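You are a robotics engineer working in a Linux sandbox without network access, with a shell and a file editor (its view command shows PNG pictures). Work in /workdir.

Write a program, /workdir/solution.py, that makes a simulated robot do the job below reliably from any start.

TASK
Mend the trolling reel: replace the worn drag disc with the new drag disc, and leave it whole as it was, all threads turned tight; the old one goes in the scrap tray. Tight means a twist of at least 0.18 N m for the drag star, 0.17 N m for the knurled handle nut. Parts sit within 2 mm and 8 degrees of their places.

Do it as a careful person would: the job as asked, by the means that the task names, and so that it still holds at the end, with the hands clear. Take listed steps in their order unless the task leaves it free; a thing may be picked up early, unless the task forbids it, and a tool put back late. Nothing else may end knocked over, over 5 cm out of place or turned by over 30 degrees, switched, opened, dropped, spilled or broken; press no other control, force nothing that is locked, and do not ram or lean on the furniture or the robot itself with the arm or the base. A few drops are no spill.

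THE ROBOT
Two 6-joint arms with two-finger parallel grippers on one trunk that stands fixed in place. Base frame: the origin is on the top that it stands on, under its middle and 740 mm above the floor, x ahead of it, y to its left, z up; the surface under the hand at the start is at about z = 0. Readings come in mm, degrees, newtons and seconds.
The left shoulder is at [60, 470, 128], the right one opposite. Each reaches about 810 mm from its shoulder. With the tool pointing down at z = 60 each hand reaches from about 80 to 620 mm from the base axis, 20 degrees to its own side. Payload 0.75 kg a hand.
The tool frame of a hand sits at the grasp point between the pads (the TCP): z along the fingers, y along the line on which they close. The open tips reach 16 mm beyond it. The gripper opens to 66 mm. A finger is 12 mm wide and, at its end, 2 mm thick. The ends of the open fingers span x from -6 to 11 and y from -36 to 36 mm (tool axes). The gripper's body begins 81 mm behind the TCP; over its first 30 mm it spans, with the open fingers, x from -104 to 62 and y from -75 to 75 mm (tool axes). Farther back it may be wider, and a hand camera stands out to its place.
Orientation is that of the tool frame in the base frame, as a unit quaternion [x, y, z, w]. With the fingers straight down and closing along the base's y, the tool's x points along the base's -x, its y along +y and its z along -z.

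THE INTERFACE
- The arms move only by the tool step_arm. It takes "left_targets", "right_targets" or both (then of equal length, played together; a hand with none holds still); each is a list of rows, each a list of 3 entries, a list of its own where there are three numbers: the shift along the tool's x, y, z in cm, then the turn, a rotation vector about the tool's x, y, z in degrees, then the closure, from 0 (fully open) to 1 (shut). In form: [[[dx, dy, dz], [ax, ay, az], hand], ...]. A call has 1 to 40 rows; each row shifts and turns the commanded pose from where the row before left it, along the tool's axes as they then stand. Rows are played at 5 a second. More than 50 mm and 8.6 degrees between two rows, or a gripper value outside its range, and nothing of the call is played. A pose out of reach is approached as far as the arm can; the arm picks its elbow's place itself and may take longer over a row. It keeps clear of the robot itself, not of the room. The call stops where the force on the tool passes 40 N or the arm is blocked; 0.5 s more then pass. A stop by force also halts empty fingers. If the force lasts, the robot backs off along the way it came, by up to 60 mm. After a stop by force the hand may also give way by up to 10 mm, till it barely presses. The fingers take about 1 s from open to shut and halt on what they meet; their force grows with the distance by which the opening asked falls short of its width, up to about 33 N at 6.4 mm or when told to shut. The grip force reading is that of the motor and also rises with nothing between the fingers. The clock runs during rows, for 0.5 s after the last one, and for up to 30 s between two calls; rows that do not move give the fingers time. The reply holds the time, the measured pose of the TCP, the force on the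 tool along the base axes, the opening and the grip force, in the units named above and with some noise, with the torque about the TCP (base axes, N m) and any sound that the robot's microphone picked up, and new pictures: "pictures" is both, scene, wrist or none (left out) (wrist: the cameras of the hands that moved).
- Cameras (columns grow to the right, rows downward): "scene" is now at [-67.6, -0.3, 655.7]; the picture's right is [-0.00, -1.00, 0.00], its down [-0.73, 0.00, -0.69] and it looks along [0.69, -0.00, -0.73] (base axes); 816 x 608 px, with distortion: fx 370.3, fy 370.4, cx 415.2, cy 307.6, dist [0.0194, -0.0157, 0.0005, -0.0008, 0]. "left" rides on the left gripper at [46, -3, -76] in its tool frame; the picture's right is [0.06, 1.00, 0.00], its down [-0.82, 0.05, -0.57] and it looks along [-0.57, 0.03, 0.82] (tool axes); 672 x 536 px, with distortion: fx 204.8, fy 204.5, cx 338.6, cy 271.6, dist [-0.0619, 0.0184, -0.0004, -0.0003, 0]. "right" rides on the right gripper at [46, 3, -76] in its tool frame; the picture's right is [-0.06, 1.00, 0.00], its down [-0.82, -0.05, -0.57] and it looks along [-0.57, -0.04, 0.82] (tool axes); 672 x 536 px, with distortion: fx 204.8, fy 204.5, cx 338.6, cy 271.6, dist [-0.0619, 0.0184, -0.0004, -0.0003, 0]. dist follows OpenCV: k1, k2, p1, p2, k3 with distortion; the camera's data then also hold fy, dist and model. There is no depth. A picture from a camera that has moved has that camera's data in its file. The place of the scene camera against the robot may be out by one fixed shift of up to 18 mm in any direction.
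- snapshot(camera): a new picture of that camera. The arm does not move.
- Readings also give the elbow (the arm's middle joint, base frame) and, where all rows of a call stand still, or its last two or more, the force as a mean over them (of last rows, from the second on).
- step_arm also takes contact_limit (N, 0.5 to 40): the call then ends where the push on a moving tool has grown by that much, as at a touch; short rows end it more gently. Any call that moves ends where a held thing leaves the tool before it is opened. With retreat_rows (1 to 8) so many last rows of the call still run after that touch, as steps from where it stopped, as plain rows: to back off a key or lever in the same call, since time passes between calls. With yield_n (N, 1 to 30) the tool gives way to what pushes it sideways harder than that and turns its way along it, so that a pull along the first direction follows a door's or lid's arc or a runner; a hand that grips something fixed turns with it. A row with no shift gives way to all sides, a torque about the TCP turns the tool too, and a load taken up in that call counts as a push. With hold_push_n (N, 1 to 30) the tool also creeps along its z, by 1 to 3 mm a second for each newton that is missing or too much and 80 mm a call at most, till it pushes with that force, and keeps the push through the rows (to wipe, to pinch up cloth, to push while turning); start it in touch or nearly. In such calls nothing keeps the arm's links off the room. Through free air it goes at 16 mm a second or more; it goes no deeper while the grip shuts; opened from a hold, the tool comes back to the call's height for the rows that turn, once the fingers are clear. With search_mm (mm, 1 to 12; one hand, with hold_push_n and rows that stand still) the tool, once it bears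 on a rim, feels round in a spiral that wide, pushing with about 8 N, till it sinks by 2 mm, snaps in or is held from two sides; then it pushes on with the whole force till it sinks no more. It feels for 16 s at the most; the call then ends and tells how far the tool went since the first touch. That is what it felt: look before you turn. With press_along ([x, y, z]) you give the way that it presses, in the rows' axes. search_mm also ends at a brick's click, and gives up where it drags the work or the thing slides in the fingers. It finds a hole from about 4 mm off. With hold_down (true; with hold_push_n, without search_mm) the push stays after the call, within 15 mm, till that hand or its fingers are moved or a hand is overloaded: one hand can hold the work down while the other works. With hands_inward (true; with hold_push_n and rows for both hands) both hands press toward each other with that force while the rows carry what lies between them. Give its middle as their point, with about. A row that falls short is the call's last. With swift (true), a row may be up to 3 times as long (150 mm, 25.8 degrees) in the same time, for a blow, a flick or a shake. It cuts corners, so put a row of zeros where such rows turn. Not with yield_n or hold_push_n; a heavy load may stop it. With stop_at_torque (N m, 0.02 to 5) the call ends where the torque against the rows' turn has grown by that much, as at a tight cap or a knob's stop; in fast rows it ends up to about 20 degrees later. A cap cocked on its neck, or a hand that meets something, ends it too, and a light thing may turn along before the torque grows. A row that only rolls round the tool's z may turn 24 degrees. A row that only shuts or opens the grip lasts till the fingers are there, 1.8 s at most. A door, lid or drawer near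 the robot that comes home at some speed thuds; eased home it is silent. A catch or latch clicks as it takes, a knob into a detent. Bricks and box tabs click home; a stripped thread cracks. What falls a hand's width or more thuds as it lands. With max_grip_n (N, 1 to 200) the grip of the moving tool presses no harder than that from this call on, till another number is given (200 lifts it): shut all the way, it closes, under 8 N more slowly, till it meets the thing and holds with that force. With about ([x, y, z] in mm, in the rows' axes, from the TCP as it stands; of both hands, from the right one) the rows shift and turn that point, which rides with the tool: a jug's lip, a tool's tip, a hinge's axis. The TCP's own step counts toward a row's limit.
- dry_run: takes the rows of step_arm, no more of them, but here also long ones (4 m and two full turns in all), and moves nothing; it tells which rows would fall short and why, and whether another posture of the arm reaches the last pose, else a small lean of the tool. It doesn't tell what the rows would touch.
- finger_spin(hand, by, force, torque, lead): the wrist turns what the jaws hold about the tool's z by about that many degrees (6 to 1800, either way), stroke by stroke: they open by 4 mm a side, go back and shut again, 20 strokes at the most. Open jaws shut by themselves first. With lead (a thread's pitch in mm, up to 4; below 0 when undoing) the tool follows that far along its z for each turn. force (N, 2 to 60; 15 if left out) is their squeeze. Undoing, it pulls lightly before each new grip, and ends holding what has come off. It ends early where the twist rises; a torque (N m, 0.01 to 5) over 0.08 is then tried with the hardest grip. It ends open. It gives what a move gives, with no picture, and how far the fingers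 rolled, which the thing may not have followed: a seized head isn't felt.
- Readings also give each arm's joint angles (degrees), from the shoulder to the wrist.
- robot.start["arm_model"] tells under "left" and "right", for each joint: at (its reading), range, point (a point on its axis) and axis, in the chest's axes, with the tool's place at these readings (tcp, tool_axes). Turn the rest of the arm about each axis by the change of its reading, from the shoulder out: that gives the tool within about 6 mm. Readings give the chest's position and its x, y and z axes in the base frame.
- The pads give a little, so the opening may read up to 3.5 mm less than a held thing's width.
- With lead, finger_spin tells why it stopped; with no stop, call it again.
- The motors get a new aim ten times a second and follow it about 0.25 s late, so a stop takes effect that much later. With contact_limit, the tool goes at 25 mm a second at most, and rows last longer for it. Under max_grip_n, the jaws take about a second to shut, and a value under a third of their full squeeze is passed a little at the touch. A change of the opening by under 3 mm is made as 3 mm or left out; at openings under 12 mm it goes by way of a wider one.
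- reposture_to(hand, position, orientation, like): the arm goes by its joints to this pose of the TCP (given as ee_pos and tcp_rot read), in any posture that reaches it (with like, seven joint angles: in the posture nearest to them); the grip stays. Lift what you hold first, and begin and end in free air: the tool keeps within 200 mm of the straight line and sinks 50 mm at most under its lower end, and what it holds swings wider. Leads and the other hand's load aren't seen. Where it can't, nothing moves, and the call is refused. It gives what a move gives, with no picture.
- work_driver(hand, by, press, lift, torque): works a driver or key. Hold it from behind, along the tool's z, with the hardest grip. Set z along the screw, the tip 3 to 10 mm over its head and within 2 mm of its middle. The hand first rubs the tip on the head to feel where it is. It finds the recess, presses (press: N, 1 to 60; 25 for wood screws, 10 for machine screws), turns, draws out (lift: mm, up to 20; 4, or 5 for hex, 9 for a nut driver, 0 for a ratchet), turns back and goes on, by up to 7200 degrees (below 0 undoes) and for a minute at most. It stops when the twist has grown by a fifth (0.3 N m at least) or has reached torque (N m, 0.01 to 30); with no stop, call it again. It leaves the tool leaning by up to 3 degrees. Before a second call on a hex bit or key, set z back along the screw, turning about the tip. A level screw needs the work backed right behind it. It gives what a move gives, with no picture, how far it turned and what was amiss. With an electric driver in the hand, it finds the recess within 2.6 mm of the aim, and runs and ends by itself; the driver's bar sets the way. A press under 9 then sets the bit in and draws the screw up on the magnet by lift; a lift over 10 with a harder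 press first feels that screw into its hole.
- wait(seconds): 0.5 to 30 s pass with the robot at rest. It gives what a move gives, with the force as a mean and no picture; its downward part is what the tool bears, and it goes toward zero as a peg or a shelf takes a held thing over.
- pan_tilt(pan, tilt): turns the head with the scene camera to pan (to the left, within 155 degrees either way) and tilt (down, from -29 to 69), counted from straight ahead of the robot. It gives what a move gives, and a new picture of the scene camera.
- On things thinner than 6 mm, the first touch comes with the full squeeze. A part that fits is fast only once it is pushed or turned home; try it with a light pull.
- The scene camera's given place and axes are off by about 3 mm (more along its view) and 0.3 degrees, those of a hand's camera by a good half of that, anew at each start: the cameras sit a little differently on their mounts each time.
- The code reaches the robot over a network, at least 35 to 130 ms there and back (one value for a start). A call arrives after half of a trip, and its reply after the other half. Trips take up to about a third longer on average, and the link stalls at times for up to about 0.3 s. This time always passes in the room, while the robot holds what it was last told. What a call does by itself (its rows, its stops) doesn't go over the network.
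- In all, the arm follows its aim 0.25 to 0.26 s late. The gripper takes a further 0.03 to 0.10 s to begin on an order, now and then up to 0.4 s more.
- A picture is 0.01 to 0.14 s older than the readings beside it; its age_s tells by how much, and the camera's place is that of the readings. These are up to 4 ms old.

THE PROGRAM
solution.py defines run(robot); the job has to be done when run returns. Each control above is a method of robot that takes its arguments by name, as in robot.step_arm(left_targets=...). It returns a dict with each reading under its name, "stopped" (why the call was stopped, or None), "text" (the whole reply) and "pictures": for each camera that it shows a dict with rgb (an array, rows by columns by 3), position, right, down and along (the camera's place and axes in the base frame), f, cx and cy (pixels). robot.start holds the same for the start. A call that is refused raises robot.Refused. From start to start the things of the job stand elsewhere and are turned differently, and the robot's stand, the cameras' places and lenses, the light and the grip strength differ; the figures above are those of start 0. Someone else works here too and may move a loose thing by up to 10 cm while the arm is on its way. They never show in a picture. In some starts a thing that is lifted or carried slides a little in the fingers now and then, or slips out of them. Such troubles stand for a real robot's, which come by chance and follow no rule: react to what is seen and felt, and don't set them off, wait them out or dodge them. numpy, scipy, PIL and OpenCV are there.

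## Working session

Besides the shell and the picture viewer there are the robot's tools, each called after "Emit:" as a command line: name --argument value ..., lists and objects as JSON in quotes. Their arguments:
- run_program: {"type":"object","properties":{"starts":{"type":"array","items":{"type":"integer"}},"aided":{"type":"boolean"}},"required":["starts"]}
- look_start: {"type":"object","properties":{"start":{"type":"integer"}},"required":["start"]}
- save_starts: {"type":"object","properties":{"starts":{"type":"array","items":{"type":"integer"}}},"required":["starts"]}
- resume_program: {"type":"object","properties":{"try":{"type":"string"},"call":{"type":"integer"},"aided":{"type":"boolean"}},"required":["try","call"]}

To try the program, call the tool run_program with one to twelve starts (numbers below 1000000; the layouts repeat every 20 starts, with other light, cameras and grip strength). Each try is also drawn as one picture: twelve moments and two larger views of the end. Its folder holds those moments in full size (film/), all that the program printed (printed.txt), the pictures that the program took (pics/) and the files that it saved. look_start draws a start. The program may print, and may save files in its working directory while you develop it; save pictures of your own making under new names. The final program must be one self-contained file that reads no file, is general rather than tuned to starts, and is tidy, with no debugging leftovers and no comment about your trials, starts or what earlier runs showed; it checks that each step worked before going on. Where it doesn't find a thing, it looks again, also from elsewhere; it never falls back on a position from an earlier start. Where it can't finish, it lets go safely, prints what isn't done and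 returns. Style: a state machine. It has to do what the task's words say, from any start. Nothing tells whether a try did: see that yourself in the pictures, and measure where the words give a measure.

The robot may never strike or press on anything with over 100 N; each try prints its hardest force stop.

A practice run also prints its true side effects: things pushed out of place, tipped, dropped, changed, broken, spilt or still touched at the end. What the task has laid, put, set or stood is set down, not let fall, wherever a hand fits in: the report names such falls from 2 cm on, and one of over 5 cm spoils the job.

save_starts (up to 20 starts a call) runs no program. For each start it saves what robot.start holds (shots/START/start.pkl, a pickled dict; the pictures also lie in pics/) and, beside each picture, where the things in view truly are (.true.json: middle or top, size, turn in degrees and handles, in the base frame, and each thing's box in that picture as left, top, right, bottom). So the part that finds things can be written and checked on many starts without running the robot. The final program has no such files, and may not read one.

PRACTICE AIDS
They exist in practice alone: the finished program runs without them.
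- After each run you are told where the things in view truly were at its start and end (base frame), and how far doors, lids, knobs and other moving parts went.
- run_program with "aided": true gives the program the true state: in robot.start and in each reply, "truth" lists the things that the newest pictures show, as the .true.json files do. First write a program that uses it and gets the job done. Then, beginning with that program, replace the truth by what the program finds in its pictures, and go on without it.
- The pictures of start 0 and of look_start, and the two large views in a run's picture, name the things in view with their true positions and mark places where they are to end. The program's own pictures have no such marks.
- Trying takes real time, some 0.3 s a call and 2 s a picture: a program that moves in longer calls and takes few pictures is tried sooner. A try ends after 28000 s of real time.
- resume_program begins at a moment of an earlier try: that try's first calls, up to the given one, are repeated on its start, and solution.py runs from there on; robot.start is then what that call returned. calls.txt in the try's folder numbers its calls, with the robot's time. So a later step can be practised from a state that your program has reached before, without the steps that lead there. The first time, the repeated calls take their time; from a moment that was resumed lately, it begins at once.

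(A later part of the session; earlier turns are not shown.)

```bash
cd /workdir && cat src/c_vision.py
```

```text
# ---------------------------------------------------------------- pictures


class View:
    """A picture, balanced on the grey of the bench, with its camera."""

    def __init__(self, picture):
        self.rgb = picture["rgb"]
        self.p = np.array(picture["position"], float)
        self.rot = square_up(np.array([picture["right"], picture["down"], picture["along"]], float).T)
        self.matrix = np.array([[picture["f"], 0, picture["cx"]],
                                [0, picture.get("fy", picture["f"]), picture["cy"]], [0, 0, 1.0]])
        self.dist = np.array(picture.get("dist", np.zeros(5)), float)
        image = self.rgb.astype(np.float32)
        rows = slice(0, 220, 4) if self.matrix[0, 0] < 260 else slice(image.shape[0] // 3, None, 4)
        pixels = image[rows, ::4].reshape(-1, 3)
        plain = (np.ptp(pixels, axis=1) < 0.3 * pixels.max(1)) & (pixels.sum(1) > 200)
        self.image = image / np.median(pixels[plain] if plain.sum() > 50 else pixels + 1, axis=0)
        self.free = np.zeros(image.shape[:2], np.float32)
        self.free[3:-3, 3:-3] = 1

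    def project(self, points, pose=None):
        p, rot = pose or (self.p, self.rot)
        local = (np.asarray(points, float) - p) @ rot
        depth = np.maximum(local[..., 2], 1e-3)
        x, y = local[..., 0] / depth, local[..., 1] / depth
        r2 = np.minimum(x * x + y * y, 8.0)
        k1, k2, p1, p2, k3 = self.dist
        radial = 1 + r2 * (k1 + r2 * (k2 + r2 * k3))
        u = x * radial + 2 * p1 * x * y + p2 * (r2 + 2 * x * x)
        v = y * radial + p1 * (r2 + 2 * y * y) + 2 * p2 * x * y
        return np.stack([u, v], -1) * self.matrix[[0, 1], [0, 1]] + self.matrix[:2, 2]

    def rays(self, pixels):
        flat = cv2.undistortPointsIter(np.asarray(pixels, float).reshape(-1, 1, 2), self.matrix, self.dist,
                                       None, None, (cv2.TERM_CRITERIA_COUNT, 25, 0)).reshape(-1, 2)
        return np.c_[flat, np.ones(len(flat))] @ self.rot.T

    def at_height(self, pixels, z):
        rays = self.rays(pixels)
        return self.p + rays * (z - self.p[2]) / np.minimum(rays[:, 2:], -1e-3)

    def sample(self, pixels, image=None):
        pixels = np.asarray(pixels, np.float32)
        return cv2.remap(self.image if image is None else image, pixels[..., 0], pixels[..., 1], cv2.INTER_LINEAR)

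    def shows(self, pixels):
        """Which pixels lie in the picture and are not hidden by the gripper."""
        return self.sample(pixels[None], self.free)[0] > 0.99 if len(pixels) else np.zeros(0, bool)

    def hide(self, points):
        hull = cv2.convexHull(np.clip(self.project(points), -2000, 2000).astype(np.int32))
        cv2.fillConvexPoly(self.free, hull, 0)
        cv2.polylines(self.free, [hull], True, 0, 6)

    def is_bare(self, points):
        """Whether the bench is plain at the points, as far as they are in sight."""
        pixels = self.project(points)
        shown = self.shows(pixels)
        soft = cv2.GaussianBlur(self.image, (0, 0), 1.0)
        level = np.log(soft.mean(-1) + 0.05)
        slope = np.hypot(cv2.Sobel(level, -1, 1, 0), cv2.Sobel(level, -1, 0, 1)) / 8
        odd = (slope > 0.045) | (np.ptp(soft, axis=-1) > 0.2 * soft.mean(-1)) | (soft.max(-1) < 0.33)
        return (self.sample(pixels[None], odd.astype(np.float32))[0][shown] > 0.5).sum() < 4


def colours(c):
    r, g, b = c[..., 0], c[..., 1], c[..., 2]
    total, span = r + g + b + 1e-3, c.max(-1) - c.min(-1)
    return {"red": (r > 0.52 * total) & (g - b < 0.22 * (r - b)) & (r - g > 0.1),
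            "wood": (r - b > 0.18 * total) & (g - b > 0.25 * (r - b)) & (g - b < 0.58 * (r - b)) & (total > 0.45),
            "gold": (r - b > 0.25 * total) & (g - b > 0.5 * (r - b)) & (g < r) & (total > 0.45),
            "grey": (span < 0.07 * total) & (total > 1.2),
            "dark": (total < 1.0) & (span < 0.09)}


def ring(radius, z, middle=(0.0, 0.0), n=48):
    a = np.arange(n) * 2 * np.pi / n
    return np.c_[middle[0] + radius * np.cos(a), middle[1] + radius * np.sin(a), np.full(n, float(z))]


def lathe(profile, middle=(0.0, 0.0), n=48):
    return np.vstack([ring(radius, z, middle, n) for radius, z in profile])


def block(xs, ys, zs):
    return np.array([[x, y, z] for x in xs for y in ys for z in zs], float)


def silhouette(view, points, pose=None, gap=2.5):
    """The outline of a convex body, as points on the body and the outline's direction at each."""
    p, rot = pose or (view.p, view.rot)
    local = (points - p) @ rot
    if local[:, 2].min() < 8:
        return np.zeros((0, 6))
    flat = (local[:, :2] / local[:, 2:] * view.matrix[0, 0]).astype(np.float32)
    first = cv2.convexHull(flat, returnPoints=False).ravel()
    second = np.roll(first, -1)
    spans = np.linalg.norm(flat[first] - flat[second], axis=1)
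    counts = np.clip(np.round(spans / gap), 1, 80).astype(int)
    which = np.repeat(np.arange(len(first)), counts)
    f = np.concatenate([(np.arange(k) + 0.5) / k for k in counts])
    keep = (spans[which] < 12) | (np.minimum(f, 1 - f) * spans[which] > 2.5)
    a, b = points[first[which[keep]]], points[second[which[keep]]]
    return np.hstack([a + (b - a) * f[keep, None], (b - a) / np.linalg.norm(b - a, axis=1)[:, None]])


def outline(view, points, pose=None, gap=2.5):
    return traced_edges(view, silhouette(view, points, pose, gap), pose)


EDGE_MIX = {"wood": np.array([1.0, 0.0, -1.0]), "red": np.array([0.26, -0.63, 0.37])}


def colour_edges(view, pixels, normals, kind, reach):
    """Along each normal, where a colour ends: offsets in pixels, and which of them were found."""
    steps = np.arange(-reach - 3, reach + 3.01, 0.5)
    profile = view.sample(pixels[:, None] + normals[:, None] * steps[None, :, None])
    seen = colours(profile)
    inside = seen[kind].astype(int)
    outside = (seen["grey"] if kind == "wood" else ~seen[kind] & ~seen["dark"]).astype(int)
    m = len(steps) - 12
    votes = sum(inside[:, i:i + m] + outside[:, i + 9:i + 9 + m] for i in range(4))
    level = profile @ EDGE_MIX[kind]
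    if kind == "red":
        level = level / (profile.sum(-1) + 0.3)
    score = np.where(votes >= 7, level[:, 4:4 + m] - level[:, 8:8 + m], -1)
    best, each = score.argmax(1), np.arange(len(pixels))
    window = level[each[:, None], best[:, None] + np.arange(13)]
    high, low = window[:, 1:3].mean(1), window[:, 10:12].mean(1)
    filled = ((window[:, 3:10] - low[:, None]) / np.maximum(high - low, 1e-3)[:, None]).sum(1)
    return steps[best + 6] + (filled - 3.5) / 2, (score[each, best] > 0) & (high - low > 0.02)


def sharpest_edges(view, pixels, normals, reach, rising=False):
    """Along each normal, where the picture changes most: offsets in pixels, and how much it changes there."""
    steps = np.arange(-reach - 1.25, reach + 1.3, 0.5)
    across = pixels[:, None] + normals[:, None] * steps[None, :, None]
    along = normals[:, None, ::-1] * [1, -1]
    profile = sum(view.sample(across + k * along) for k in (-1, 0, 1)) / 3
    profile = np.sqrt(np.minimum(profile, 1.6) + 0.05)
    change = profile[:, 3:] - profile[:, :-3]
    change = np.maximum(change.mean(-1), 0) if rising else np.sqrt((change ** 2).mean(-1))
    middles = steps[1:-2] + 0.25
    peaks = (change[:, 1:-1] >= change[:, :-2]) & (change[:, 1:-1] >= change[:, 2:])
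    best = (peaks * np.sqrt(change[:, 1:-1]) * np.exp(-0.5 * (middles[1:-1] / reach) ** 2)).argmax(1)
    each = np.arange(len(pixels))
    before, at, after = (change[each, best + k] for k in range(3))
    between = np.clip((after - before) / np.maximum(4 * (2 * at - before - after), 1e-6), -0.25, 0.25)
    return middles[best + 1] + between, at * peaks[each, best]


def trace(corners, gap, closed=True, margin=0.0):
    """Points along a chain of corners, and the direction of the chain at each."""
    corners = np.asarray(corners, float)
    points, directions = [], []
    for a, b in zip(corners, np.roll(corners, -1, 0) if closed else corners[1:]):
        span = length(b - a)
        n = max(1, round((span - 2 * margin) / gap))
        points += [a + (b - a) * (margin + (span - 2 * margin) * (i + 0.5) / n) / span for i in range(n)]
        directions += [(b - a) / span] * n
    return np.hstack([points, directions])


def traced_edges(view, chain, pose=None):
    pixels = view.project(chain[:, :3], pose)
    along = view.project(chain[:, :3] + 0.05 * chain[:, 3:], pose) - pixels
    return chain[:, :3], pixels, np.c_[along[:, 1], -along[:, 0]] / (np.linalg.norm(along, axis=1)[:, None] + 1e-12)


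def robust_fit(residual, spread, scale, x=None, rounds=5):
    """Gauss-Newton with a Cauchy loss and a pull to zero; gives the values, their information and the residuals."""
    x = np.zeros(len(spread)) if x is None else x.copy()
    errors = residual(x)
    slope = np.array([(residual(x + step) - errors) / 0.01 for step in np.eye(len(x)) * 0.01]).T
    for _ in range(rounds):
        weighted = slope.T / (1 + (errors / scale) ** 2)
        information = weighted @ slope
        prior = (0.5 / np.asarray(spread, float)) ** 2
        x -= np.linalg.solve(information + np.diag(prior), weighted @ errors + prior * x)
        errors = residual(x)
    return x, information, errors


# ---------------------------------------------------------------- the fingers, as their camera sees them

FINGER = np.array([[15.9, 4.8, -12.3], [8.1, 0.0, TIP], [-1.95, 0.0, TIP], [-5.5, 0.0, -4.1]])


def finger_corners(width, side):
    return (FINGER + [0, width / 2, 0]) * [1, side, 1]


def hide_fingers(view, mount, width):
    """Marks the part of a hand camera's picture that the gripper takes up."""
    rows, columns = view.free.shape
    mask = np.zeros((rows, columns), np.uint8)
    for side in (-1, 1):
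        c, a, b, d = view.project(finger_corners(width, side), mount)
        shoulder = a + (c - a) * (254 - a[1]) / (c[1] - a[1])
        heel = b + (d - b) * 12 - [side * 25, 0]
        border = columns * (side > 0)
        cv2.fillPoly(mask, [np.round([shoulder, a, b, heel, (border, heel[1]), (border, 250)]).astype(np.int32)], 1)
    mask[480:] = 1
    view.free[cv2.dilate(mask, np.ones((7, 7), np.uint8)) > 0] = 0


def camera_shift(view, mount, width):
    """How far the camera sits from its nominal mount, by the outline of the open fingers; or None."""
    chain = np.vstack([trace(finger_corners(width, side)[::-side], 0.8, False, 1.5) for side in (-1, 1)])
    shift = np.zeros(3)
    for reach in (12, 6, 3, 2):
        points, pixels, normals = traced_edges(view, chain, (mount[0] + shift, mount[1]))
        offsets, change = sharpest_edges(view, pixels, normals, reach, rising=True)
        edges = pixels + normals * offsets[:, None]
        good = (change > 0.03) & (view.sample((edges - 2.5 * normals)[None])[0].max(1) < 0.65)
        if good.mean() < 0.6:
            return None

        def residual(x):
            return ((view.project(points, (mount[0] + x, mount[1])) - edges) * normals).sum(1)[good]

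        shift, _, errors = robust_fit(residual, [3, 3, 3], reach / 4, shift)
    return shift if np.median(abs(errors)) < 0.3 else None


# ---------------------------------------------------------------- the reel's fixed body

CAGE = np.array([19.6, 0.0])
BOARD = block((-48.3, 121.0), (-70.3, 70.3), (0.0, 9.7))
SIDE_PLATE = lathe([(50.0, 88.0), (52.1, 84.3)], CAGE, 72)
PLATE_FOOT = ring(52.1, 75.3, CAGE, 72)
SHAFT_TOP = 160.0
KNOB_TOP = 175.0


def wall_angle(points, camera):
    """How steeply the camera looks at the side plate's wall at these points; at a glancing angle it looks grey."""
    outward, sight = points[:, :2] - CAGE, camera - points
    sine = (outward * sight[:, :2]).sum(1) / np.linalg.norm(outward, axis=1) / np.linalg.norm(sight, axis=1)
    return np.degrees(np.arcsin(sine))


class Reel:
    """The reel's place: its shaft stands on `foot`, its board runs along `yaw`."""

    def __init__(self, foot, yaw):
        self.foot, self.yaw = np.array([foot[0], foot[1], 0.0]), yaw
        self.rot = about_z(yaw)

    @classmethod
    def find(cls, view):
        """The reel as a picture from afar shows it, by its red side plate and its wooden board; or None."""
        seen = {k: v.astype(np.float32) for k, v in colours(view.image).items()}
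        grid = np.stack([*np.meshgrid(np.arange(60, 560, 2.0), np.arange(-500, 500, 2.0)), np.full((500, 250), 86.0)], -1)
        radii = 2 * np.hypot(*np.mgrid[-36:37, -36:37])
        stamp = (radii < 52).astype(np.float32) - ((radii > 58) & (radii < 70))
        red = cv2.filter2D(view.sample(view.project(grid), seen["red"]), -1, stamp / (stamp > 0).sum())
        _, share, _, (column, row) = cv2.minMaxLoc(red)
        if share < 0.3:
            return None
        top = block(np.arange(-58, 132, 4.0), np.arange(-80, 81, 4.0), (10.0,))
        inside = (abs(top[:, 0] - 36.4) < 84.7) & (abs(top[:, 1]) < 70.3)
        wood = seen["wood"] - seen["grey"]

        def score(reel):
            on_board = view.sample(view.project(reel.place(top))[None], wood)[0] @ np.where(inside, 1.0, -1.0)
            return on_board + 40 * view.sample(view.project(reel.place(ring(6.0, 165.0)))[None], seen["gold"]).mean()

        def placed(x):
            return cls(grid[row, column, :2] + x[:2] - about_z(x[2])[:2, :2] @ CAGE, wrap(x[2]))

        best = max((np.array([0.0, 0.0, yaw]) for yaw in range(0, 360, 5)), key=lambda x: score(placed(x)))
        for step in (2.0, 2.0, 2.0, 1.0, 1.0):
            best = max((best + x for x in block(*[(0, -step, step)] * 3)), key=lambda x: score(placed(x)))
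        return placed(best)

    def place(self, points):
        return np.asarray(points, float) @ self.rot.T + self.foot

    def axis(self, z):
        return self.foot + z * UP

    def bodies(self, camera):
        red_wall = PLATE_FOOT[wall_angle(PLATE_FOOT, (camera - self.foot) @ self.rot) > 18]
        return {"red": self.place(np.vstack([SIDE_PLATE, red_wall])), "wood": self.place(BOARD)}

    def rough_pose(self, view, reach=45):
        """The camera's pose, turned so that board and side plate fall on their colours."""
        seen = {k: v * view.free for k, v in colours(cv2.blur(view.image, (3, 3))).items()}
        masks = np.zeros((2,) + view.image.shape[:2], np.float32)
        for mask, body in zip(masks, self.bodies(view.p).values()):
            pixels = outline(view, body)[1]
            if len(pixels) > 2:
                cv2.fillPoly(mask, [np.clip(pixels, -2000, 2000).astype(np.int32)], 1)
        masks[1][masks[0] > 0] = 0
        gains = (seen["red"] - 0.5 * seen["grey"] - seen["wood"], seen["wood"] - seen["grey"])
        score = sum(cv2.matchTemplate(np.pad(g, reach), m, cv2.TM_CCORR) for g, m in zip(gains, masks))
        middle = view.project(self.place(SIDE_PLATE.mean(0)))
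        found, expected = view.rays([middle + cv2.minMaxLoc(score)[3] - reach, middle])
        swing = np.cross(found, expected) / length(found) / length(expected)
        return view.p, turn(np.degrees(swing)) @ view.rot

    def fit(self, view, pivot, rough=False):
        """The camera's true pose, its covariance (shift of `pivot`, turn) and how it depends on colour spill; or None."""
        pose = self.rough_pose(view) if rough else (view.p, view.rot)
        for reach in (8, 6, 4, 2, 2) if rough else (4, 2, 2):
            found = []
            for kind, body in self.bodies(pose[0]).items():
                points, pixels, normals = outline(view, body, pose)
                if len(points) == 0:
                    return None
                offsets, good = colour_edges(view, pixels, normals, kind, reach)
                good &= view.shows(pixels + normals * offsets[:, None])
                local = (points - self.foot) @ self.rot
                if kind == "wood":
                    good &= local[:, 0] < 75
                else:
                    good &= abs(wall_angle(local, (pose[0] - self.foot) @ self.rot) - 18) > 6
                if good.sum() < 25:
                    return None
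                edges = pixels + normals * offsets[:, None]
                found.append(np.c_[points, edges, normals, np.full(len(good), len(found))][good])
            found = np.vstack(found)

            def shifted(x, p=pose[0], rot=pose[1]):
                return pivot + x[:3] + turn(x[3:6]) @ (p - pivot), turn(x[3:6]) @ rot

            def residual(x):
                spill = x[6 + found[:, 7].astype(int)]
                return ((view.project(found[:, :3], shifted(x)) - found[:, 3:5]) * found[:, 5:7]).sum(1) + spill

            x, information, errors = robust_fit(residual, [10, 10, 10, 5, 5, 5, 1e-4, 1e-4], reach / 5)
            pose = shifted(x)
        if np.median(abs(errors)) > 0.4:
            return None
        covariance = np.linalg.inv(information[:6, :6] + 1e-4 * np.eye(6))
        return *pose, covariance + np.diag([0.1, 0.1, 0.15, 0.04, 0.04, 0.04]) ** 2, -covariance @ information[:6, 6:]
```

```bash
cd /workdir && cat src/d_parts.py src/e_bench.py
```

```text
# ---------------------------------------------------------------- the loose parts


def tints(c):
    r, g, b = c[..., 0], c[..., 1], c[..., 2]
    total, span = r + g + b + 1e-3, c.max(-1) - c.min(-1)
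    return {"red": (r > 0.46 * total) & (g - b < 0.25 * (r - b)),
            "yellow": (r - b > 0.1 * total) & (g - b > 0.55 * (r - b)),
            "orange": (r - b > 0.14 * total) & (g - b > 0.25 * (r - b)) & (g - b < 0.65 * (r - b)) & (total > 1.2),
            "blue": b - r > 0.1 * total,
            "dull": (total < 1.9) & (span < 0.12 * total + 0.03) & (b - r < 0.05 * total),
            "black": (total < 1.55) & (span < 0.08 * total + 0.03),
            "plain": (span < 0.14 * total + 0.03) & (total > 0.6)}


LEVEL = (10, 10, 1.0, 0.3, 0.3, 8)
ASKEW = (10, 10, 2.5, 6, 6, 8)
IN_HAND = (5, 5, 2, 3, 3, 8)
ON_SHAFT = (1.0, 1.0, 1.0, 0.3, 0.3, 8)


class Part:
    """A loose part, in its own frame: the origin is the middle of its underside.

    seat: height of that underside on the reel; tips: height of the fingertips above it in a grip;
    grips: for each tilt (about x) in which it can lie, where the pads take it (x, z) and its width there;
    solids and rims: what gives its edges from above (underside and flank: from there); face: points that show its tint;
    period: the turn after which it looks the same (0 if round); odds: what a tilt adds to a likeness in a search.
    """

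    def __init__(self, name, tint, seat, tips, grips, solids, rims, face, period=0):
        self.name, self.tint, self.seat, self.tips, self.grips = name, tint, seat, tips, grips
        self.solids, self.rims, self.face, self.period = solids, rims, face, period
        self.underside, self.flank = (solids, [rim * [1, 1, 0, 1, 1, 1] for rim in rims]), []
        self.patches, self.odds = [(tint, face, 0.45)], {}
        self.points = np.vstack([*(solid[::2] for solid in solids), *(rim[::3, :3] for rim in rims + self.underside[1])])
        self.height = self.points[:, 2].max()
        self.reach = np.linalg.norm(self.points[:, :2], axis=1).max()
        self.turns = self.tight = self.flange = 0.0

    def body(self, p, rot):
        return self.points @ rot.T + p

    def middle(self, p, rot):
        return p + rot[:, 2] * self.height / 2

    def grip(self, rot):
        return self.grips[min(self.grips, key=lambda rest: abs(rest - tilt(rot)))]

    def opening(self, rot):
        return min(FULL_OPENING, self.grip(rot)[2] + 16)

    def grip_point(self, p, rot, turns):
        """Where the TCP has to be for a grip, in that attitude, on the part at this pose."""
        x, z, _ = self.grip(rot)
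        middle, axes = p + rot @ [x, 0.0, z], hand_axes(turns)
        lowest = self.body(p, rot)[:, 2].min() + min(self.tips, 1.0) + 5 * abs(axes[2, 0])
        depth = min(z - self.tips if tilt(rot) < 45 else 7.0, (lowest - middle[2]) / axes[2, 2])
        return tips_at(middle + depth * axes[:, 2], turns)

    def grip_yaws(self, rot, preferred):
        """The yaws of the hand that fit the part in this pose."""
        if abs(tilt(rot) - 90) < (45 if self.period else 68):
            first, step = np.degrees(np.arctan2(rot[1, 2], rot[0, 2])), 180
        else:
            first, step = (heading(rot), self.period) if self.period else (preferred, 15)
        return wrap(first, step) + np.arange(-360, 361, step)

    def chain(self, view, p, rot, gap=2.0):
        """The edges that the view would show of the part at this pose, in the part's frame."""
        camera = rot.T @ (view.p - p), rot.T @ view.rot
        solids, rims = self.underside if camera[0][2] < 0 else (self.solids, self.rims)
        if solids and abs(camera[0][2] - self.height / 2) < (0.8 * abs(camera[0][1]) if self.flank else self.height / 2 + 5):
            rims = [rim * ([1, np.sign(camera[0][1]), 1] * 2) for rim in self.flank]
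        return np.vstack([silhouette(view, solid, camera, gap) for solid in solids] + rims), camera

    def fit(self, view, p, rot, spread, reaches=(3, 2, 1.5)):
        """Fits the edges, from a pose near by; gives the pose, and for each point of them whether it was found."""
        pivot, x = self.middle(p, rot), np.zeros(6)

        def pose(x):
            return pivot + x[:3] + turn(x[3:]) @ (p - pivot), turn(x[3:]) @ rot

        for reach in reaches:
            chain, camera = self.chain(view, *pose(x))
            points, pixels, normals = traced_edges(view, chain, camera)
            shown = view.shows(pixels)
            if shown.sum() < max(12, 0.35 * len(pixels)):
                return p, rot, np.zeros(len(pixels) + 1, bool)
            points, pixels, normals = points[shown], pixels[shown], normals[shown]
            offsets, change = sharpest_edges(view, pixels, normals, reach)
            edges, weight = pixels + normals * offsets[:, None], np.clip(change / 0.04, 0, 1)

            def residual(x):
                at, axes = pose(x)
                return ((view.project(points @ axes.T + at) - edges) * normals).sum(1) * weight

            x, _, errors = robust_fit(residual, spread, reach / 3, x)
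        return *pose(x), (abs(errors) < 0.7 * weight) & (change > 0.02)

    def has_tint(self, view, p, rot):
        for tint, points, share in self.patches:
            pixels = view.project(points @ rot.T + p)
            seen = tints(view.sample(pixels[None])[0])[tint][view.shows(pixels)]
            if seen.mean() < share if len(seen) else points is self.face:
                return False
        return True

    def locate(self, view, p, rot, radius, spread=LEVEL):
        """The pose of the part, within the radius of the given one and turned about as that is; or None."""
        veers = np.arange(-3, 4) * (5 if radius < 25 else 10) if self.period or tilt(rot) > 20 else [0]
        merit, *pose = best_of(self.match(view, p, radius, [(np.zeros(3), about_z(veer) @ rot) for veer in veers], spread))
        return pose if merit > 0.8 else None

    def sight(self, view, spot, radius, rest=0, spread=LEVEL):
        """Likenesses (merit, position, axes) of the part, lying at that tilt and any yaw, at the spot's height."""
        spins = np.arange(4) * self.period / 4 if self.period and rest and rest not in self.grips else [0]
        yaws = range(0, 360 if rest % 180 else self.period or 1, 6 if self.period and len(spins) == 1 else 15)
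        rots = [about_z(yaw) @ turn([rest, 0, 0]) @ about_z(spin) for yaw in yaws for spin in spins]
        poses = [(-self.middle(0, rot) * FLAT - self.body(0, rot)[:, 2].min() * UP, rot) for rot in rots]
        return self.match(view, spot, radius, poses, spread)

    def match(self, view, spot, radius, poses, spread):
        found = []
        for score, p, rot in self.candidates(view, spot, radius, poses)[:4]:
            p, rot, edges = self.fit(view, p, rot, spread)
            found += [(score + edges.mean(), p, rot)] * self.has_tint(view, p, rot)
        return found

    def candidates(self, view, spot, radius, poses):
        """Where, within the radius, the picture's edges run as the part's would in one of the poses; the best first."""
        level, found = spot[2] + poses[0][0][2] + (self.face @ poses[0][1][2]).mean(), []
        steps = np.arange(-np.ceil((radius - 26) / 50), (radius + 24) / 50) * 50.0
        for tile in (spot + [dx, dy, 0] for dx in steps for dy in steps if np.hypot(dx, dy) < radius + 30):
            if (tile - view.p) @ view.rot[:, 2] < 0.4 * length(tile - view.p):
                continue
            gap = max(0.5, 0.8 * length(tile - view.p) / view.matrix[0, 0], self.reach / 60)
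            half, span = int((self.reach + self.height) / gap) + 2, int(min(radius, 26) / gap) + 1
            axis = np.arange(-half - span, half + span + 1) * gap
            grid = np.stack([*np.meshgrid(tile[0] + axis, tile[1] + axis), np.full((len(axis),) * 2, level)], -1)
            pixels = view.project(grid)
            free = (view.sample(pixels, view.free) > 0.99).astype(np.float32)
            patch = view.sample(pixels)
            if free.mean() < 0.2 or (tints(patch)[self.tint] * free).sum() * gap ** 2 < 0.4 * self.reach ** 2:
                continue
            field = edge_field(patch) * free[..., None]
            best = (0.0,)
            for offset, rot in poses:
                chain = self.chain(view, tile + offset, rot)[0]
                ends = [(chain[:, :3] + k * chain[:, 3:]) @ rot.T + tile + offset - view.p for k in (0, 0.05)]
                flat, ahead = (view.p[:2] + e[:, :2] * (level - view.p[2]) / e[:, 2:] - tile[:2] for e in ends)
                twice = 2 * np.arctan2(*(ahead - flat).T[::-1])
                cells = np.clip(np.round(flat / gap).astype(int) + half, 0, 2 * half)
                stamp = np.zeros((2 * half + 1, 2 * half + 1, 3), np.float32)
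                np.add.at(stamp, (cells[:, 1], cells[:, 0]), np.c_[-np.cos(twice), -np.sin(twice), np.ones(len(twice))])
                count = cv2.matchTemplate(free, stamp[..., 2].copy(), cv2.TM_CCORR)
                score = cv2.matchTemplate(field, stamp[..., :2].copy(), cv2.TM_CCORR) / np.maximum(count, 0.6 * len(twice) + 1)
                _, value, _, cell = cv2.minMaxLoc(score)
                if value > best[0]:
                    best = value, tile + offset + np.r_[(np.array(cell) - span) * gap, 0], rot
            if best[0] > 0.2:
                found.append(best)
        return sorted(found, key=lambda entry: -entry[0])


def best_of(likenesses):
    return max(likenesses, key=lambda entry: entry[0], default=(0.0, None, None))


def edge_field(patch):
    """Per pixel, the doubled angle of the colour gradient, as a vector of length up to one."""
    patch = cv2.GaussianBlur(np.sqrt(np.minimum(patch, 1.6) + 0.05), (0, 0), 0.8)
    gx, gy = (cv2.Sobel(patch, cv2.CV_32F, i, 1 - i, scale=1 / 8) for i in (1, 0))
    xx, yy, xy = ((a * b).mean(-1) for a, b in ((gx, gx), (gy, gy), (gx, gy)))
    return np.stack([xx - yy, 2 * xy], -1) / (xx + yy + 0.015 ** 2)[..., None]


def bore(radius, z):
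    return [trace(ring(radius, z, n=28), 2.0)] if radius else []


def round_part(name, tint, seat, profiles, hole, tips, grip, face, rests=(0, 90)):
    return Part(name, tint, seat, tips, {rest: (0.0, *grip) for rest in rests},
                [lathe(profile, n=40) for profile in profiles], bore(hole, profiles[-1][-1][1]), ring(*face, n=24))


STAR_ARM = [(9.6, -5.5), (25.6, -3.6), (28.3, 0.0), (25.6, 3.6)]
STAR_RIM = [about_z(60 * k + 30) @ [x, y, 9.0] for k in range(6) for x, y in STAR_ARM]
CRANK_RIMS = [trace([(x0, y, 5.2), (x1, y, 5.2)], 2.0, False) for x0, x1 in ((-40, -15), (15, 40)) for y in (-6.4, 6.4)]
CRANK_RIMS += [trace([(-x, -y, 7.0), (x, -y, 7.0), (x, y, 7.0), (-x, y, 7.0)], 1.0, margin=1.0) for x, y in ((11, 9.2), (4.2, 3.5))]
CRANK_KNOBS = [lathe([(4.0, 8.0), (6.8, 11.5), (8.4, 24.0), (5.6, 30.0)], (x, 0.0), 20) for x in (-51.5, 51.5)]

NUT = round_part("handle nut", "yellow", 152.0, [[(12.3, 0.0), (12.3, 12.0), (9.5, 16.0)]], 0, 3.5, (7.0, 23.5),
                 (7.0, 16.0), (0, 90, 180))
CRANK = Part("crank", "plain", 145.0, 0.8, {0: (0.0, 3.5, 17.8), 92: (51.5, 24.0, 15.6)},
             CRANK_KNOBS, CRANK_RIMS, block((-35, -25, -8, 8, 25, 35), (-3.0, 3.0), (7.0,)), 180)
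STAR = Part("drag star", "plain", 134.0, 0.8, dict.fromkeys((0, 180), (0.0, 4.5, 55.0)), [],
            [trace(STAR_RIM, 1.5, margin=0.7), *bore(5.4, 9.0)], ring(15.0, 9.0, n=12)[1::2], 60)
SPACER = round_part("spacer sleeve", "plain", 122.0, [[(9.0, 0.0), (9.0, 12.0)]], 5.5, 1.0, (6.0, 16.8), (7.2, 12.0))
SPRING = round_part("spring stack", "blue", 114.0, [[(12.0, 0.0), (12.0, 8.0)]], 5.5, 0.5, (4.0, 22.8), (8.7, 8.0))
COVER = round_part("gear cover", "red", 88.0, [[(27.0, 0.0), (27.0, 20.0), (25.0, 22.0)]], 9.7, 6.0, (11.0, 52.8),
                   (17.0, 22.0), (0, 90, 180))
PLATE = round_part("pressure plate", "plain", 102.0, [[(18.7, 0.0), (18.7, 4.0)], [(9.0, 4.0), (9.0, 12.0)]], 5.5, 5.0,
                   (8.5, 16.8), (14.0, 4.0), (0,))
WORN = round_part("worn disc", "dull", 96.0, [[(18.8, 0.0), (18.8, 6.0)]], 5.3, 0.8, (3.0, 36.5), (12.0, 6.0))
NEW = round_part("new disc", "orange", 96.0, [[(18.8, 0.0), (18.8, 6.0)]], 5.3, 0.5, (3.0, 36.5), (12.0, 6.0))

TRAY_RIM = np.vstack([ring(9.0, 22.0, (46 * x, 46 * y), 16)[4 * k:4 * k + 5 if k < 3 else None]
                      for k, (x, y) in enumerate(((1, 1), (-1, 1), (-1, -1), (1, -1)))])
TRAY = Part("scrap tray", "blue", 0.0, 0.0, {}, [np.vstack([TRAY_RIM, TRAY_RIM * [0.92, 0.92, 0]])], [],
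            block((-50, 0, 50), (-50, 50), (20.0,)), 90)
STAND = round_part("stand", "plain", 0.0, [[(24.0, 0.0), (24.0, 16.0)]], 0, 0.0, (), (22.0, 3.0))
TRAY_FLOOR = 4.0

NUT.turns, NUT.tight = 6.3, 0.17
STAR.turns, STAR.tight = 3.0, 0.18
PLATE.flange = 4.0
PLATE.grips.update(dict.fromkeys((90, 180), (0.0, 2.0, 36.3)))
NUT.underside = NUT.solids, bore(4.0, 0.0)
COVER.underside = COVER.solids, bore(9.7, 20.0)
PLATE.underside = PLATE.solids[:1], bore(5.5, 0.0)
STAR.underside = [], [STAR.rims[0] - [0, 0, 6, 0, 0, 0], trace(ring(11.0, 0.0, n=72), 1.0), *bore(6.2, 0.0)]
CRANK.flank = [trace([(x0, 6.4, z), (x0 + 40, 6.4, z)], 2.0, False) for x0 in (-54, 14) for z in (1.6, 5.0)]
CRANK.flank += [trace([(-11.2, 9.2, 0), (11.2, 9.2, 0), (11.2, 9.2, 7), (-11.2, 9.2, 7)], 1.5, margin=1.0)]
CRANK.patches += [("black", block((-54.5, -48.5, 48.5, 54.5), (-3, 3), (13, 19, 25)), 0.28)]
STAR.odds, CRANK.odds = {0: 0.1, 180: 0.29}, {0: 0.05, 92: 0.15}
PLATE.odds = WORN.odds = NEW.odds = {90: -0.3, 180: -0.3}
ABOVE_THE_DISC = [PLATE, COVER, SPRING, SPACER, STAR, CRANK, NUT]
# ---------------------------------------------------------------- room to move

CRUISE = 205.0
FINGER_GIRTH = np.array([(-55, -25, 35, 42), (-40, -16, 25, 25), (-20, -10, 19, 10), (0, -6, 13, 5), (TIP, -3, 9, 2.5)])
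GRIPPER_BODY = np.vstack([block(np.linspace(30, 66, 4), np.linspace(-25, 25, 4), (-60,)),
                          block(np.linspace(-104, 62, 11), np.linspace(-75, 75, 10), (-81,)),
                          block((-104, -50, 0, 62), (-75, -25, 25, 75), (-120,)), ring(60.0, -170.0, n=12), ring(60.0, -220.0, n=12)])


def hand_shape(width):
    """Points on the outside of the hand, in the tool frame."""
    points = [GRIPPER_BODY]
    for z in np.linspace(-55, TIP, 10):
        back, front, thickness = (np.interp(z, FINGER_GIRTH[:, 0], FINGER_GIRTH[:, k]) for k in (1, 2, 3))
        sideways = width / 2 + np.array([0, thickness / 2, thickness])
        points.append(block(np.linspace(back, front, 3), np.r_[sideways, -sideways], (z,)))
    return np.vstack(points)


def find_leaflet(view):
    """The pose of the standing leaflet's lower edge, found by that edge and the print behind it; or None."""
    soft = cv2.GaussianBlur(view.image.mean(-1), (0, 0), 0.7)
    printed = (np.hypot(cv2.Sobel(soft, -1, 1, 0), cv2.Sobel(soft, -1, 0, 1)) > 0.35).astype(np.float32)
    flat = np.stack([*np.meshgrid(np.arange(250, 800, 3.0), np.arange(-720, 720, 3.0)), np.zeros((480, 184))], -1)
    best, found = 0.45, None
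    for yaw in range(-30, 31, 2):
        grid = flat @ about_z(yaw).T
        pixels = view.project(grid)
        level, busy = view.sample(pixels, soft), cv2.blur(view.sample(pixels, printed), (12, 1))
        rise = np.clip(np.roll(level, -2, 1) - np.roll(level, 1, 1), -0.15, 0.15) / 0.15
        score = cv2.blur(rise + np.roll(busy, -16, 1) - 2 * np.roll(busy, 9, 1), (1, 140))[:, 16:-30]
        _, value, _, (column, row) = cv2.minMaxLoc(score)
        if value > best:
            best, found = value, (grid[row, column + 16], about_z(yaw))
    return found


def gaps(points, boxes):
    """For each point and each box: how far the point is beside the box, and how far above it."""
    dx, dy = points[:, :1] - boxes[:, 0], points[:, 1:2] - boxes[:, 1]
    c, s = np.cos(np.radians(boxes[:, 2])), np.sin(np.radians(boxes[:, 2]))
    along, across = abs(c * dx + s * dy) - boxes[:, 3], abs(c * dy - s * dx) - boxes[:, 4]
    return np.hypot(np.maximum(along, 0), np.maximum(across, 0)) - boxes[:, 5], points[:, 2:] - boxes[:, 6]


class Bench:
    """What is known of where things are: the reel, the parts on its shaft, and the things that lie about."""

    def __init__(self, reel, feet):
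        self.reel, self.feet = reel, feet
        self.fitted = [WORN] + ABOVE_THE_DISC
        self.lying = {}
        self.leaflet = None
        self.crank_yaw = reel.yaw - 90

    def seat(self, part):
        return self.reel.axis(part.seat), about_z(self.crank_yaw if part is CRANK else self.reel.yaw)

    def lay(self, part, p, rot):
        self.lying[part] = p, rot
        if part is NEW and p[2] == STAND.height:
            self.lying[STAND] = p * FLAT, np.eye(3)

    def in_tray(self, part):
        if part not in self.lying:
            return False
        p, rot = self.lying[TRAY]
        return abs((part.middle(*self.lying[part]) - p) @ rot).max() < 36 and part.middle(*self.lying[part])[2] < 25

    def supports(self, but=None):
        """What a part could lie on, as upright boxes: x, y, yaw, half length, half width, corner radius, height."""
        boxes = [(36.5, 0, 85, 70.5, 0, 10), (36.5, 0, 12, 92, 0, 10), (*CAGE, 0, 0, 54, 88), (0, 0, 0, 0, 22, WORN.seat)]
        rows = [(*self.reel.place([x, y, 0])[:2], self.reel.yaw, *size) for x, y, *size in boxes]
        for part, (p, rot) in [*((part, self.seat(part)) for part in self.fitted), *self.lying.items()]:
            if part is TRAY:
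                rows += [(*p[:2], heading(rot), 46, 46, 9, TRAY_FLOOR)]
            elif part is not but:
                size = (51, 0, 10 + 6 * abs(rot[2, 1])) if part is CRANK else (0, 0, part.reach)
                rows += [(*part.middle(p, rot)[:2], heading(rot), *size, part.body(p, rot)[:, 2].max())]
        return np.array(rows)

    def obstacles(self, but=None):
        rows = [(*self.reel.place([88, 0, 0])[:2], self.reel.yaw, 20, 64, 0, 66), (*self.reel.foot[:2], 0, 0, 0, 12, SHAFT_TOP)]
        if TRAY in self.lying:
            p, rot = self.lying[TRAY]
            rows += [(*(p + rot @ about_z(k)[:, 1] * 51)[:2], heading(rot) + k, 50, 0, 4, 22) for k in range(0, 360, 90)]
        if self.leaflet:
            p, rot = self.leaflet
            rows += [(*(p + rot[:, 0] * (92 + 0.45 * z))[:2], heading(rot), 100, 220, 0, z + 30) for z in range(0, 250, 30)]
        rows += [(*foot[:2], 0, 0, 0, *size) for foot in self.feet for size in ((105, 40), (72, 190))]
        return np.vstack([self.supports(but), rows, (0, 0, 0, 0, 0, 65, 700)])

    def clearance(self, points, but=None, floor=0.0):
        boxes = self.obstacles(but)
        return float(np.maximum(*gaps(points, boxes[boxes[:, 6] > floor])).min())

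    def room(self, shape, p, turns, but=None, floor=0.0):
        """How far the shape stays from all that rises above the floor, and the gripper's body from the bench."""
        points = shape @ hand_axes(turns).T + p
        return min(self.clearance(points, but, floor + 2.5), points[:len(GRIPPER_BODY), 2].min() - 3)

    def least_height(self, shape, p, turns, margin, floor):
        """How high the TCP has to be over p for the shape to clear everything by the margin, and the bench by `floor`."""
        points = shape @ hand_axes(turns).T + p * FLAT
        beside, above = gaps(points, self.obstacles())
        return float(max(np.where(beside < margin, margin - above, 0.0).max(), floor - points[:, 2].min()))

    def levels(self, spot, radius, part):
        """The heights on which the part could lie within the radius of the spot."""
        beside, above = gaps(spot[None] * FLAT, self.supports())
        heights = np.r_[0.0, STAND.height * (part is NEW), -above[beside < radius]]
        return [z for z in np.unique(heights) if not ((heights < z) & (heights > z - 3.5)).any()]

    def settled(self, part, p, rot):
        """The pose of rest that is nearest to the given one."""
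        rest = min(part.grips, key=lambda rest: abs(rest - tilt(rot)))
        middle, rested = part.middle(p, rot), about_z(heading(rot)) @ turn([rest, 0, 0])
        levels = self.levels(middle, part.reach, part)
        level = min(levels, key=lambda z: abs(z - part.body(p, rot)[:, 2].min()))
        return (middle - part.middle(0, rested)) * FLAT + (level - part.body(0, rested)[:, 2].min()) * UP, rested

    def bears(self, part, p, rot):
        """Whether the part could lie at this pose: on something, and not inside the reel or another part."""
        body = part.body(p, rot)
        beside, above = gaps(np.vstack([body, part.middle(p, rot)]), self.supports())
        resting = body[:, 2].min() < 7 + STAND.height * (part is NEW) or ((beside < 2) & (above < 7)).any()
        in_a_foot = min(length((p - foot) * FLAT) for foot in self.feet) < 90
        return resting and not in_a_foot and not ((beside[-1] < -2) & (above[-1] < -3)).any()
```

```bash
cd /workdir && cat src/f_hands.py
```

```text
# ---------------------------------------------------------------- moving, looking and gripping

MARGIN, WARY_MARGIN = 14.0, 35.0


class Worker:
    """What the states are made of; one arm works at a time."""

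    def __init__(self, robot):
        self.robot = robot
        self.arms = [Arm(robot, "left"), Arm(robot, "right")]
        self.main = self.helper = self.arm = self.bench = None
        self.margin = MARGIN

    def other(self, arm):
        return self.arms[arm is self.arms[0]]

    def shape(self):
        arm = self.arm
        points = hand_shape(arm.width)
        return np.vstack([points, arm.load.body(*arm.hold)]) if arm.load else points

    def way(self, goal, turns):
        """Joint angles that take the hand to the goal, just clear of what lies between; or None."""
        arm, shape = self.arm, self.shape()
        start, goal = np.r_[arm.position(), arm.attitude()], np.r_[goal, attitude(turns)]
        floor = self.margin + (21.0 if arm.load else 56.0)
        middle = arm.within_reach([250.0, (start[1] + goal[1]) / 2, CRUISE], stretch=0.9)
        for corners in ([start, goal], [start, np.r_[middle, attitude((start[3] + goal[3]) / 2)], goal]):
            track = [start]
            for a, b in zip(corners, corners[1:]):
                n = 3 * int(np.ceil(max(length((b - a)[:2]) / 30, length((b - a)[3:]) / 8.3, 1)))
                track += list(np.linspace(a, b, n + 1)[1:])
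            heights = np.array([self.bench.least_height(shape, pose[:3], pose[3:], self.margin, floor) for pose in track])
            heights = np.array([heights[max(0, i - 3):i + 4].max() for i in range(0, len(track), 3)])
            heights[[0, -1]] = np.maximum(heights[[0, -1]], [start[2], goal[2]])
            track = np.array(track[::3])
            along = np.r_[0, np.cumsum(np.linalg.norm(np.diff(track[:, :2], axis=0), axis=1))]
            track[:, 2] = (heights - 1.3 * abs(along - along[:, None])).max(1)
            path = arm.line([np.r_[arm.within_reach(pose[:3], pose[3:]), pose[3:]] for pose in track] + [goal])
            if path:
                return path
        return None

    def travel(self, goal, turns, path=None):
        arm = self.arm
        path = path or self.way(arm.within_reach(goal, turns, FULL_REACH - 0.002), turns)
        if path is None:
            raise Trouble("the %s hand finds no free way" % arm.side)
        arm.aim = attitude(turns)
        if not arm.follow(path):
            self.margin = WARY_MARGIN
            raise Trouble("the %s hand was stopped on its way" % arm.side)

    def hover(self, goal, turns):
        """Go to the goal, or as near above it as there is room."""
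        goal = self.arm.within_reach(goal, turns)
        goal[2] = max(goal[2], self.bench.least_height(self.shape(), goal, turns, MARGIN, 0))
        self.travel(goal, turns)

    def visit(self, goal, yaw):
        """Go to a place to look from, if it has room and can be reached."""
        goal = self.arm.within_reach(goal, stretch=0.97)
        path = self.bench.room(self.shape(), goal, yaw) > MARGIN - 1 and self.way(goal, yaw)
        if path:
            self.travel(goal, yaw, path)
        return bool(path)

    def peer(self, spot, height, veer=0.0):
        """A picture of the spot from above, with the camera on its far side from the reel; or None."""
        arm, bearing = self.arm, self.arm.bearing(spot)
        toward = self.bench.reel.place(np.r_[CAGE, 0]) - spot * FLAT
        yaw = np.degrees(np.arctan2(toward[1], toward[0])) if 50 < length(toward) < 170 else bearing
        beyond = spot - arm.within_reach(spot * FLAT + height * UP, stretch=0.97)
        if length(beyond * FLAT) > 18:
            yaw, veer = np.degrees(np.arctan2(beyond[1], beyond[0])), veer / 3
        yaw = bearing + np.clip(wrap(yaw + veer - bearing), -150, 150)
        goal = (spot - beyond) * FLAT - 15 * about_z(yaw)[:, 0]
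        goal[2] = max(height, self.bench.least_height(hand_shape(FULL_OPENING), goal, yaw, self.margin, 0))
        try:
            if not self.visit(goal, yaw):
                return None
        except (Trouble, self.robot.Refused):
            return None
        if arm.closure > 0:
            arm.set_opening(FULL_OPENING)
        return self.look()

    def look(self, rough=False):
        """A picture from the hand; where it shows the reel well, the arm's calibration learns from it."""
        arm = self.arm
        view = arm.picture()
        if arm.width > FULL_OPENING - 1 and len(arm.calibration.shifts) < 7:
            arm.calibration.add_fingers(view, FULL_OPENING)
        free = view.free.copy()
        if arm.load:
            view.hide(arm.load.body(*arm.held()))
        seen = self.bench.reel.fit(view, arm.position(), rough)
        if seen:
            arm.calibration.add_view(arm.q, *seen)
        view.p, view.rot = arm.calibration.camera(arm.q)
        view.free = free
        return view

    def overlook(self, pan, tilt):
        return View(self.robot.pan_tilt(pan=pan, tilt=tilt)["pictures"]["scene"])

    def rest(self):
        goal = np.array([300.0, 450.0 * np.sign(self.arm.chain.points[0, 1]), 280.0])
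        p = self.arm.position()
        if abs(p[1] - goal[1]) > 40 or p[2] < 240:
            self.travel(goal, 0.0)

    def use(self, arm):
        """Let this arm work; the other one makes room, and an arm that has not seen the reel yet calibrates on it."""
        if self.arm is not arm:
            self.rest()
        self.arm = arm
        if not arm.calibrated:
            self.calibrate()

    def calibrate(self):
        arm, reel = self.arm, self.bench.reel
        outward = (arm.chain.points[0] - reel.foot) * FLAT
        outward /= length(outward)
        across, facing = np.cross(UP, outward), arm.bearing(reel.foot)
        if arm is self.main:
            stops = [(0, 0, 245, 50), (0, 0, 220, -35), (100, -30, 220, 0), (80, 70, 235, 40), (-10, 70, 220, 60),
                     (0, 0, 215, 120), (150, 40, 180, 10)]
        else:
            stops = [(130, 0, 230, 0), (160, 60, 200, -20), (160, -70, 200, 25), (220, 0, 130, 0), (150, 0, 150, 0)]
        arm.set_opening(FULL_OPENING)
        for out, aside, height, veer in stops:
            if self.visit(reel.axis(height) + out * outward + aside * across, facing + veer):
                self.look(rough=len(arm.calibration.views) < 3)
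        if len(arm.calibration.views) < 3:
            raise Trouble("the %s hand's camera does not make out the reel" % arm.side)
        if arm is self.main:
            top = tips_at(reel.axis(NUT.seat + NUT.height), facing)
            arm.set_opening(12)
            self.travel(top * FLAT + CRUISE * UP, facing)
            arm.move(top + 8 * UP, speed=50)
            if not self.feel_height(top):
                raise Trouble("the handle nut is not felt where it was seen")
            arm.move(top * FLAT + CRUISE * UP, free=False)
        arm.calibrated = True

    # ------------------------------------------------------------ choosing how to stand

    def cheapest(self, arm, options, shape, target, bound, but=None, floor=0.0):
        """Of the options (cost, attitude), the best that the arm reaches with room to spare, if it is under the bound."""
        best = bound, None
        for cost, turns in sorted(options, key=lambda option: option[0]):
            if cost >= best[0]:
                break
            goal = target(turns)
            low, high = arm.yaw_range(goal)
            stretch = arm.stretch(goal + 15 * UP, turns) if low < turns[0] < high else 1.0
            if stretch < FULL_REACH - 0.002:
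                room = self.bench.room(shape, goal, turns, but, floor)
                cost += 8 * max(0.0, 14 - room) + 4000 * max(0.0, stretch - 0.972)
                if room > 3 and cost < best[0] and arm.reaches(goal, turns):
                    best = cost, turns
        return best

    def stance(self, arm, part, p, rot, preferred=0.0, bound=np.inf):
        """Cost and attitude of the arm's best grip on a lying part; the hand leans for room, for reach or to right it."""
        options = []
        for yaw in part.grip_yaws(rot, preferred):
            for pitch in (0, 15, -15, 27, -27, 38, -38):
                turns = np.array([yaw, 0.0, pitch])
                skew = tilt(DOWN @ hand_axes(turns).T @ rot)
                options.append((abs(yaw - preferred) / 4 + (80 + 2 * abs(pitch)) * (pitch != 0) + 10 * max(0, skew - 62), turns))
        return self.cheapest(arm, options, hand_shape(part.opening(rot)), lambda turns: part.grip_point(p, rot, turns),
                             bound, part, part.body(p, rot)[:, 2].min())

    def release_stance(self, spot, bound, floor=0.0):
        """Cost and attitude for setting the held part down on the spot, as near to upright as the hand can lean."""
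        arm = self.arm
        hold, yaw = DOWN @ arm.hold[1], arm.yaw()
        righting = np.cross(hold[:, 2] + [0, 0.3 * (tilt(hold) > 160), 0], UP)[:2]
        most = 72 if arm.load in (PLATE, STAR) and tilt(hold) > 100 else 44
        righting *= min(round(tilt(hold)), most) / max(length(righting), 1e-9)
        options = []
        for lean in [(0, 0), (0, 15), (0, -15)] + [righting * share for share in (1, 0.87, 0.7) if righting.any()]:
            rest = tilt(turn([*lean, 0]) @ hold) - max(0.0, tilt(hold) - most)
            options += [(abs(veer) / 4 + 6 * rest, np.r_[yaw + veer, lean]) for veer in range(-300, 301, 20)]
        return self.cheapest(arm, options, hand_shape(min(FULL_OPENING, arm.grip + 16)),
                             lambda turns: self.release_point(spot, turns), bound, None, floor)

    def release_point(self, spot, turns):
        """Where the TCP lets the part go: so that it stands on the spot, unless a steep hand has to stay higher."""
        goal = self.hand_for(spot, turns)
        lowest = (GRIPPER_BODY @ hand_axes(turns)[2]).min() + goal[2]
        return goal + (10 - lowest) * UP if lowest < 0 else goal

    def best_place(self, spots, receiver):
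        """Of the spots (cost, place), the best for the held part, and the hand's attitude there."""
        arm, part = self.arm, self.arm.load
        wanted = 28.0 if tilt(DOWN @ arm.hold[1]) < 45 else 60.0
        best = np.inf, None, None
        for cost, spot in sorted(spots, key=lambda entry: entry[0]):
            if cost >= best[0]:
                break
            gap = self.bench.clearance(spot[None]) - part.grips[0][2] / 2
            if gap < 7 or cost + 5 * (wanted - gap) >= best[0]:
                continue
            extra, turns = self.release_stance(spot, best[0] - cost)
            if turns is not None:
                rot = about_z(heading(hand_axes(turns) @ arm.hold[1]))
                gap = self.bench.clearance(part.body(spot, rot) * FLAT)
                cost += extra + 5 * max(0.0, wanted - gap) if gap > 7 else np.inf
                if cost < best[0]:
                    cost += self.stance(receiver, part, spot, rot, bound=best[0] - cost + 1)[0]
                best = (cost, spot, turns) if cost < best[0] else best
        return best[1:]

    # ------------------------------------------------------------ touching and holding

    def bear_down(self, goal):
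        """Lower the hand towards the goal until it does not follow any more; gives how far above the goal it then is."""
        arm = self.arm
        step = np.clip(2.5 * (arm.radius(goal) / 380) ** 1.5, 1.2, 2.5)
        for _ in range(6):
            if arm.position()[2] > goal[2] + 4:
                arm.move(goal + 2 * UP, speed=25, free=False, contact_limit=16)
            for aim in arm.position()[2] - step * np.arange(1, 6):
                before = arm.position()[2]
                arm.move(np.r_[goal[:2], aim], speed=20, free=False, still=2)
                if before - arm.position()[2] < 0.28 * step and arm.force[2] > 4:
                    return arm.position()[2] - goal[2]
            if aim < goal[2] - 8:
                break
        return arm.position()[2] - goal[2]

    def feel_height(self, goal):
        """Touch down with the fingertips, which puts the TCP at the goal's height; tells whether it was there."""
        felt = abs(self.bear_down(goal)) < 6
        if felt:
            self.arm.calibration.add_touch(self.arm.q, goal[2])
        return felt

    def reach_down(self, goal):
        arm = self.arm
        for height, speed in ((6, 80), (0, 30)):
            if not arm.move(goal + height * UP, speed=speed):
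                raise Trouble("something is in the fingers' way")
            arm.settle(goal + height * UP)
            if height:
                self.look()

    def close_on(self, part, p, rot, tolerance=2.5):
        """Shut the fingers on the part and check that they hold it."""
        arm = self.arm
        arm.set_opening(0)
        if arm.width < 3 or abs(arm.width - part.grip(rot)[2]) > tolerance:
            arm.set_opening(part.opening(rot))
            return False
        hand_p, hand_rot = arm.pose()
        x, z, _ = part.grip(rot)
        offset, axes = hand_rot.T @ (p - hand_p), hand_rot.T @ rot
        offset[1] = -(axes @ [x, 0.0, z])[1]
        arm.load, arm.grip, arm.hold = part, arm.width, (offset, squared(axes))
        return True

    def let_go(self):
        self.arm.load = None
        self.arm.set_opening(self.arm.grip + 16)

    def inspect_load(self, view):
        """Measure how the part sits in the fingers."""
        arm = self.arm
        found = arm.load.locate(view, *arm.held(), 12, IN_HAND)
        if not found and abs(arm.grip - arm.load.grips[0][2]) > 2.5:
            found = arm.load.locate(view, *arm.held(), 26, IN_HAND)
        if found:
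            hand_p, hand_rot = arm.pose()
            arm.hold = hand_rot.T @ (found[0] - hand_p), squared(hand_rot.T @ found[1])

    def holds_square(self):
        """Whether the part sits in the fingers as it should for going on the shaft."""
        arm, part = self.arm, self.arm.load
        off = arm.hold[0] - [PAD, 0.0, TIP + part.tips]
        return (tilt(DOWN @ arm.hold[1]) < 1 and abs(arm.grip - part.grips[0][2]) < 2.5
                and length(off[:2]) < (3.0 if part.turns else 6.0) and abs(off[2]) < 6)

    def hand_for(self, p, turns=None):
        """Where the TCP has to be for the held part to stand on p."""
        arm = self.arm
        axes = hand_axes(arm.aim if turns is None else turns)
        tips = block((-2, 8), (-arm.grip / 2 - 2, arm.grip / 2 + 2), (TIP - 1,))
        lowest = (np.vstack([arm.load.body(*arm.hold), tips]) @ axes[2]).min()
        return p - np.r_[(axes @ arm.load.middle(*arm.hold))[:2], lowest]

    def comes_away(self):
        """Pull lightly on the held part; if it stays, the hand is put back."""
        arm = self.arm
        p = arm.position()
        arm.move(p + 6 * UP, free=False, still=2)
        if arm.position()[2] - p[2] > 2.2:
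            return True
        arm.move(p, free=False)
        return False


def squared(hold):
    """The axes of a part in the fingers, with a tilt that is too small to be measured left out."""
    return DOWN @ about_z(heading(DOWN @ hold)) if tilt(DOWN @ hold) < 7 else hold
```

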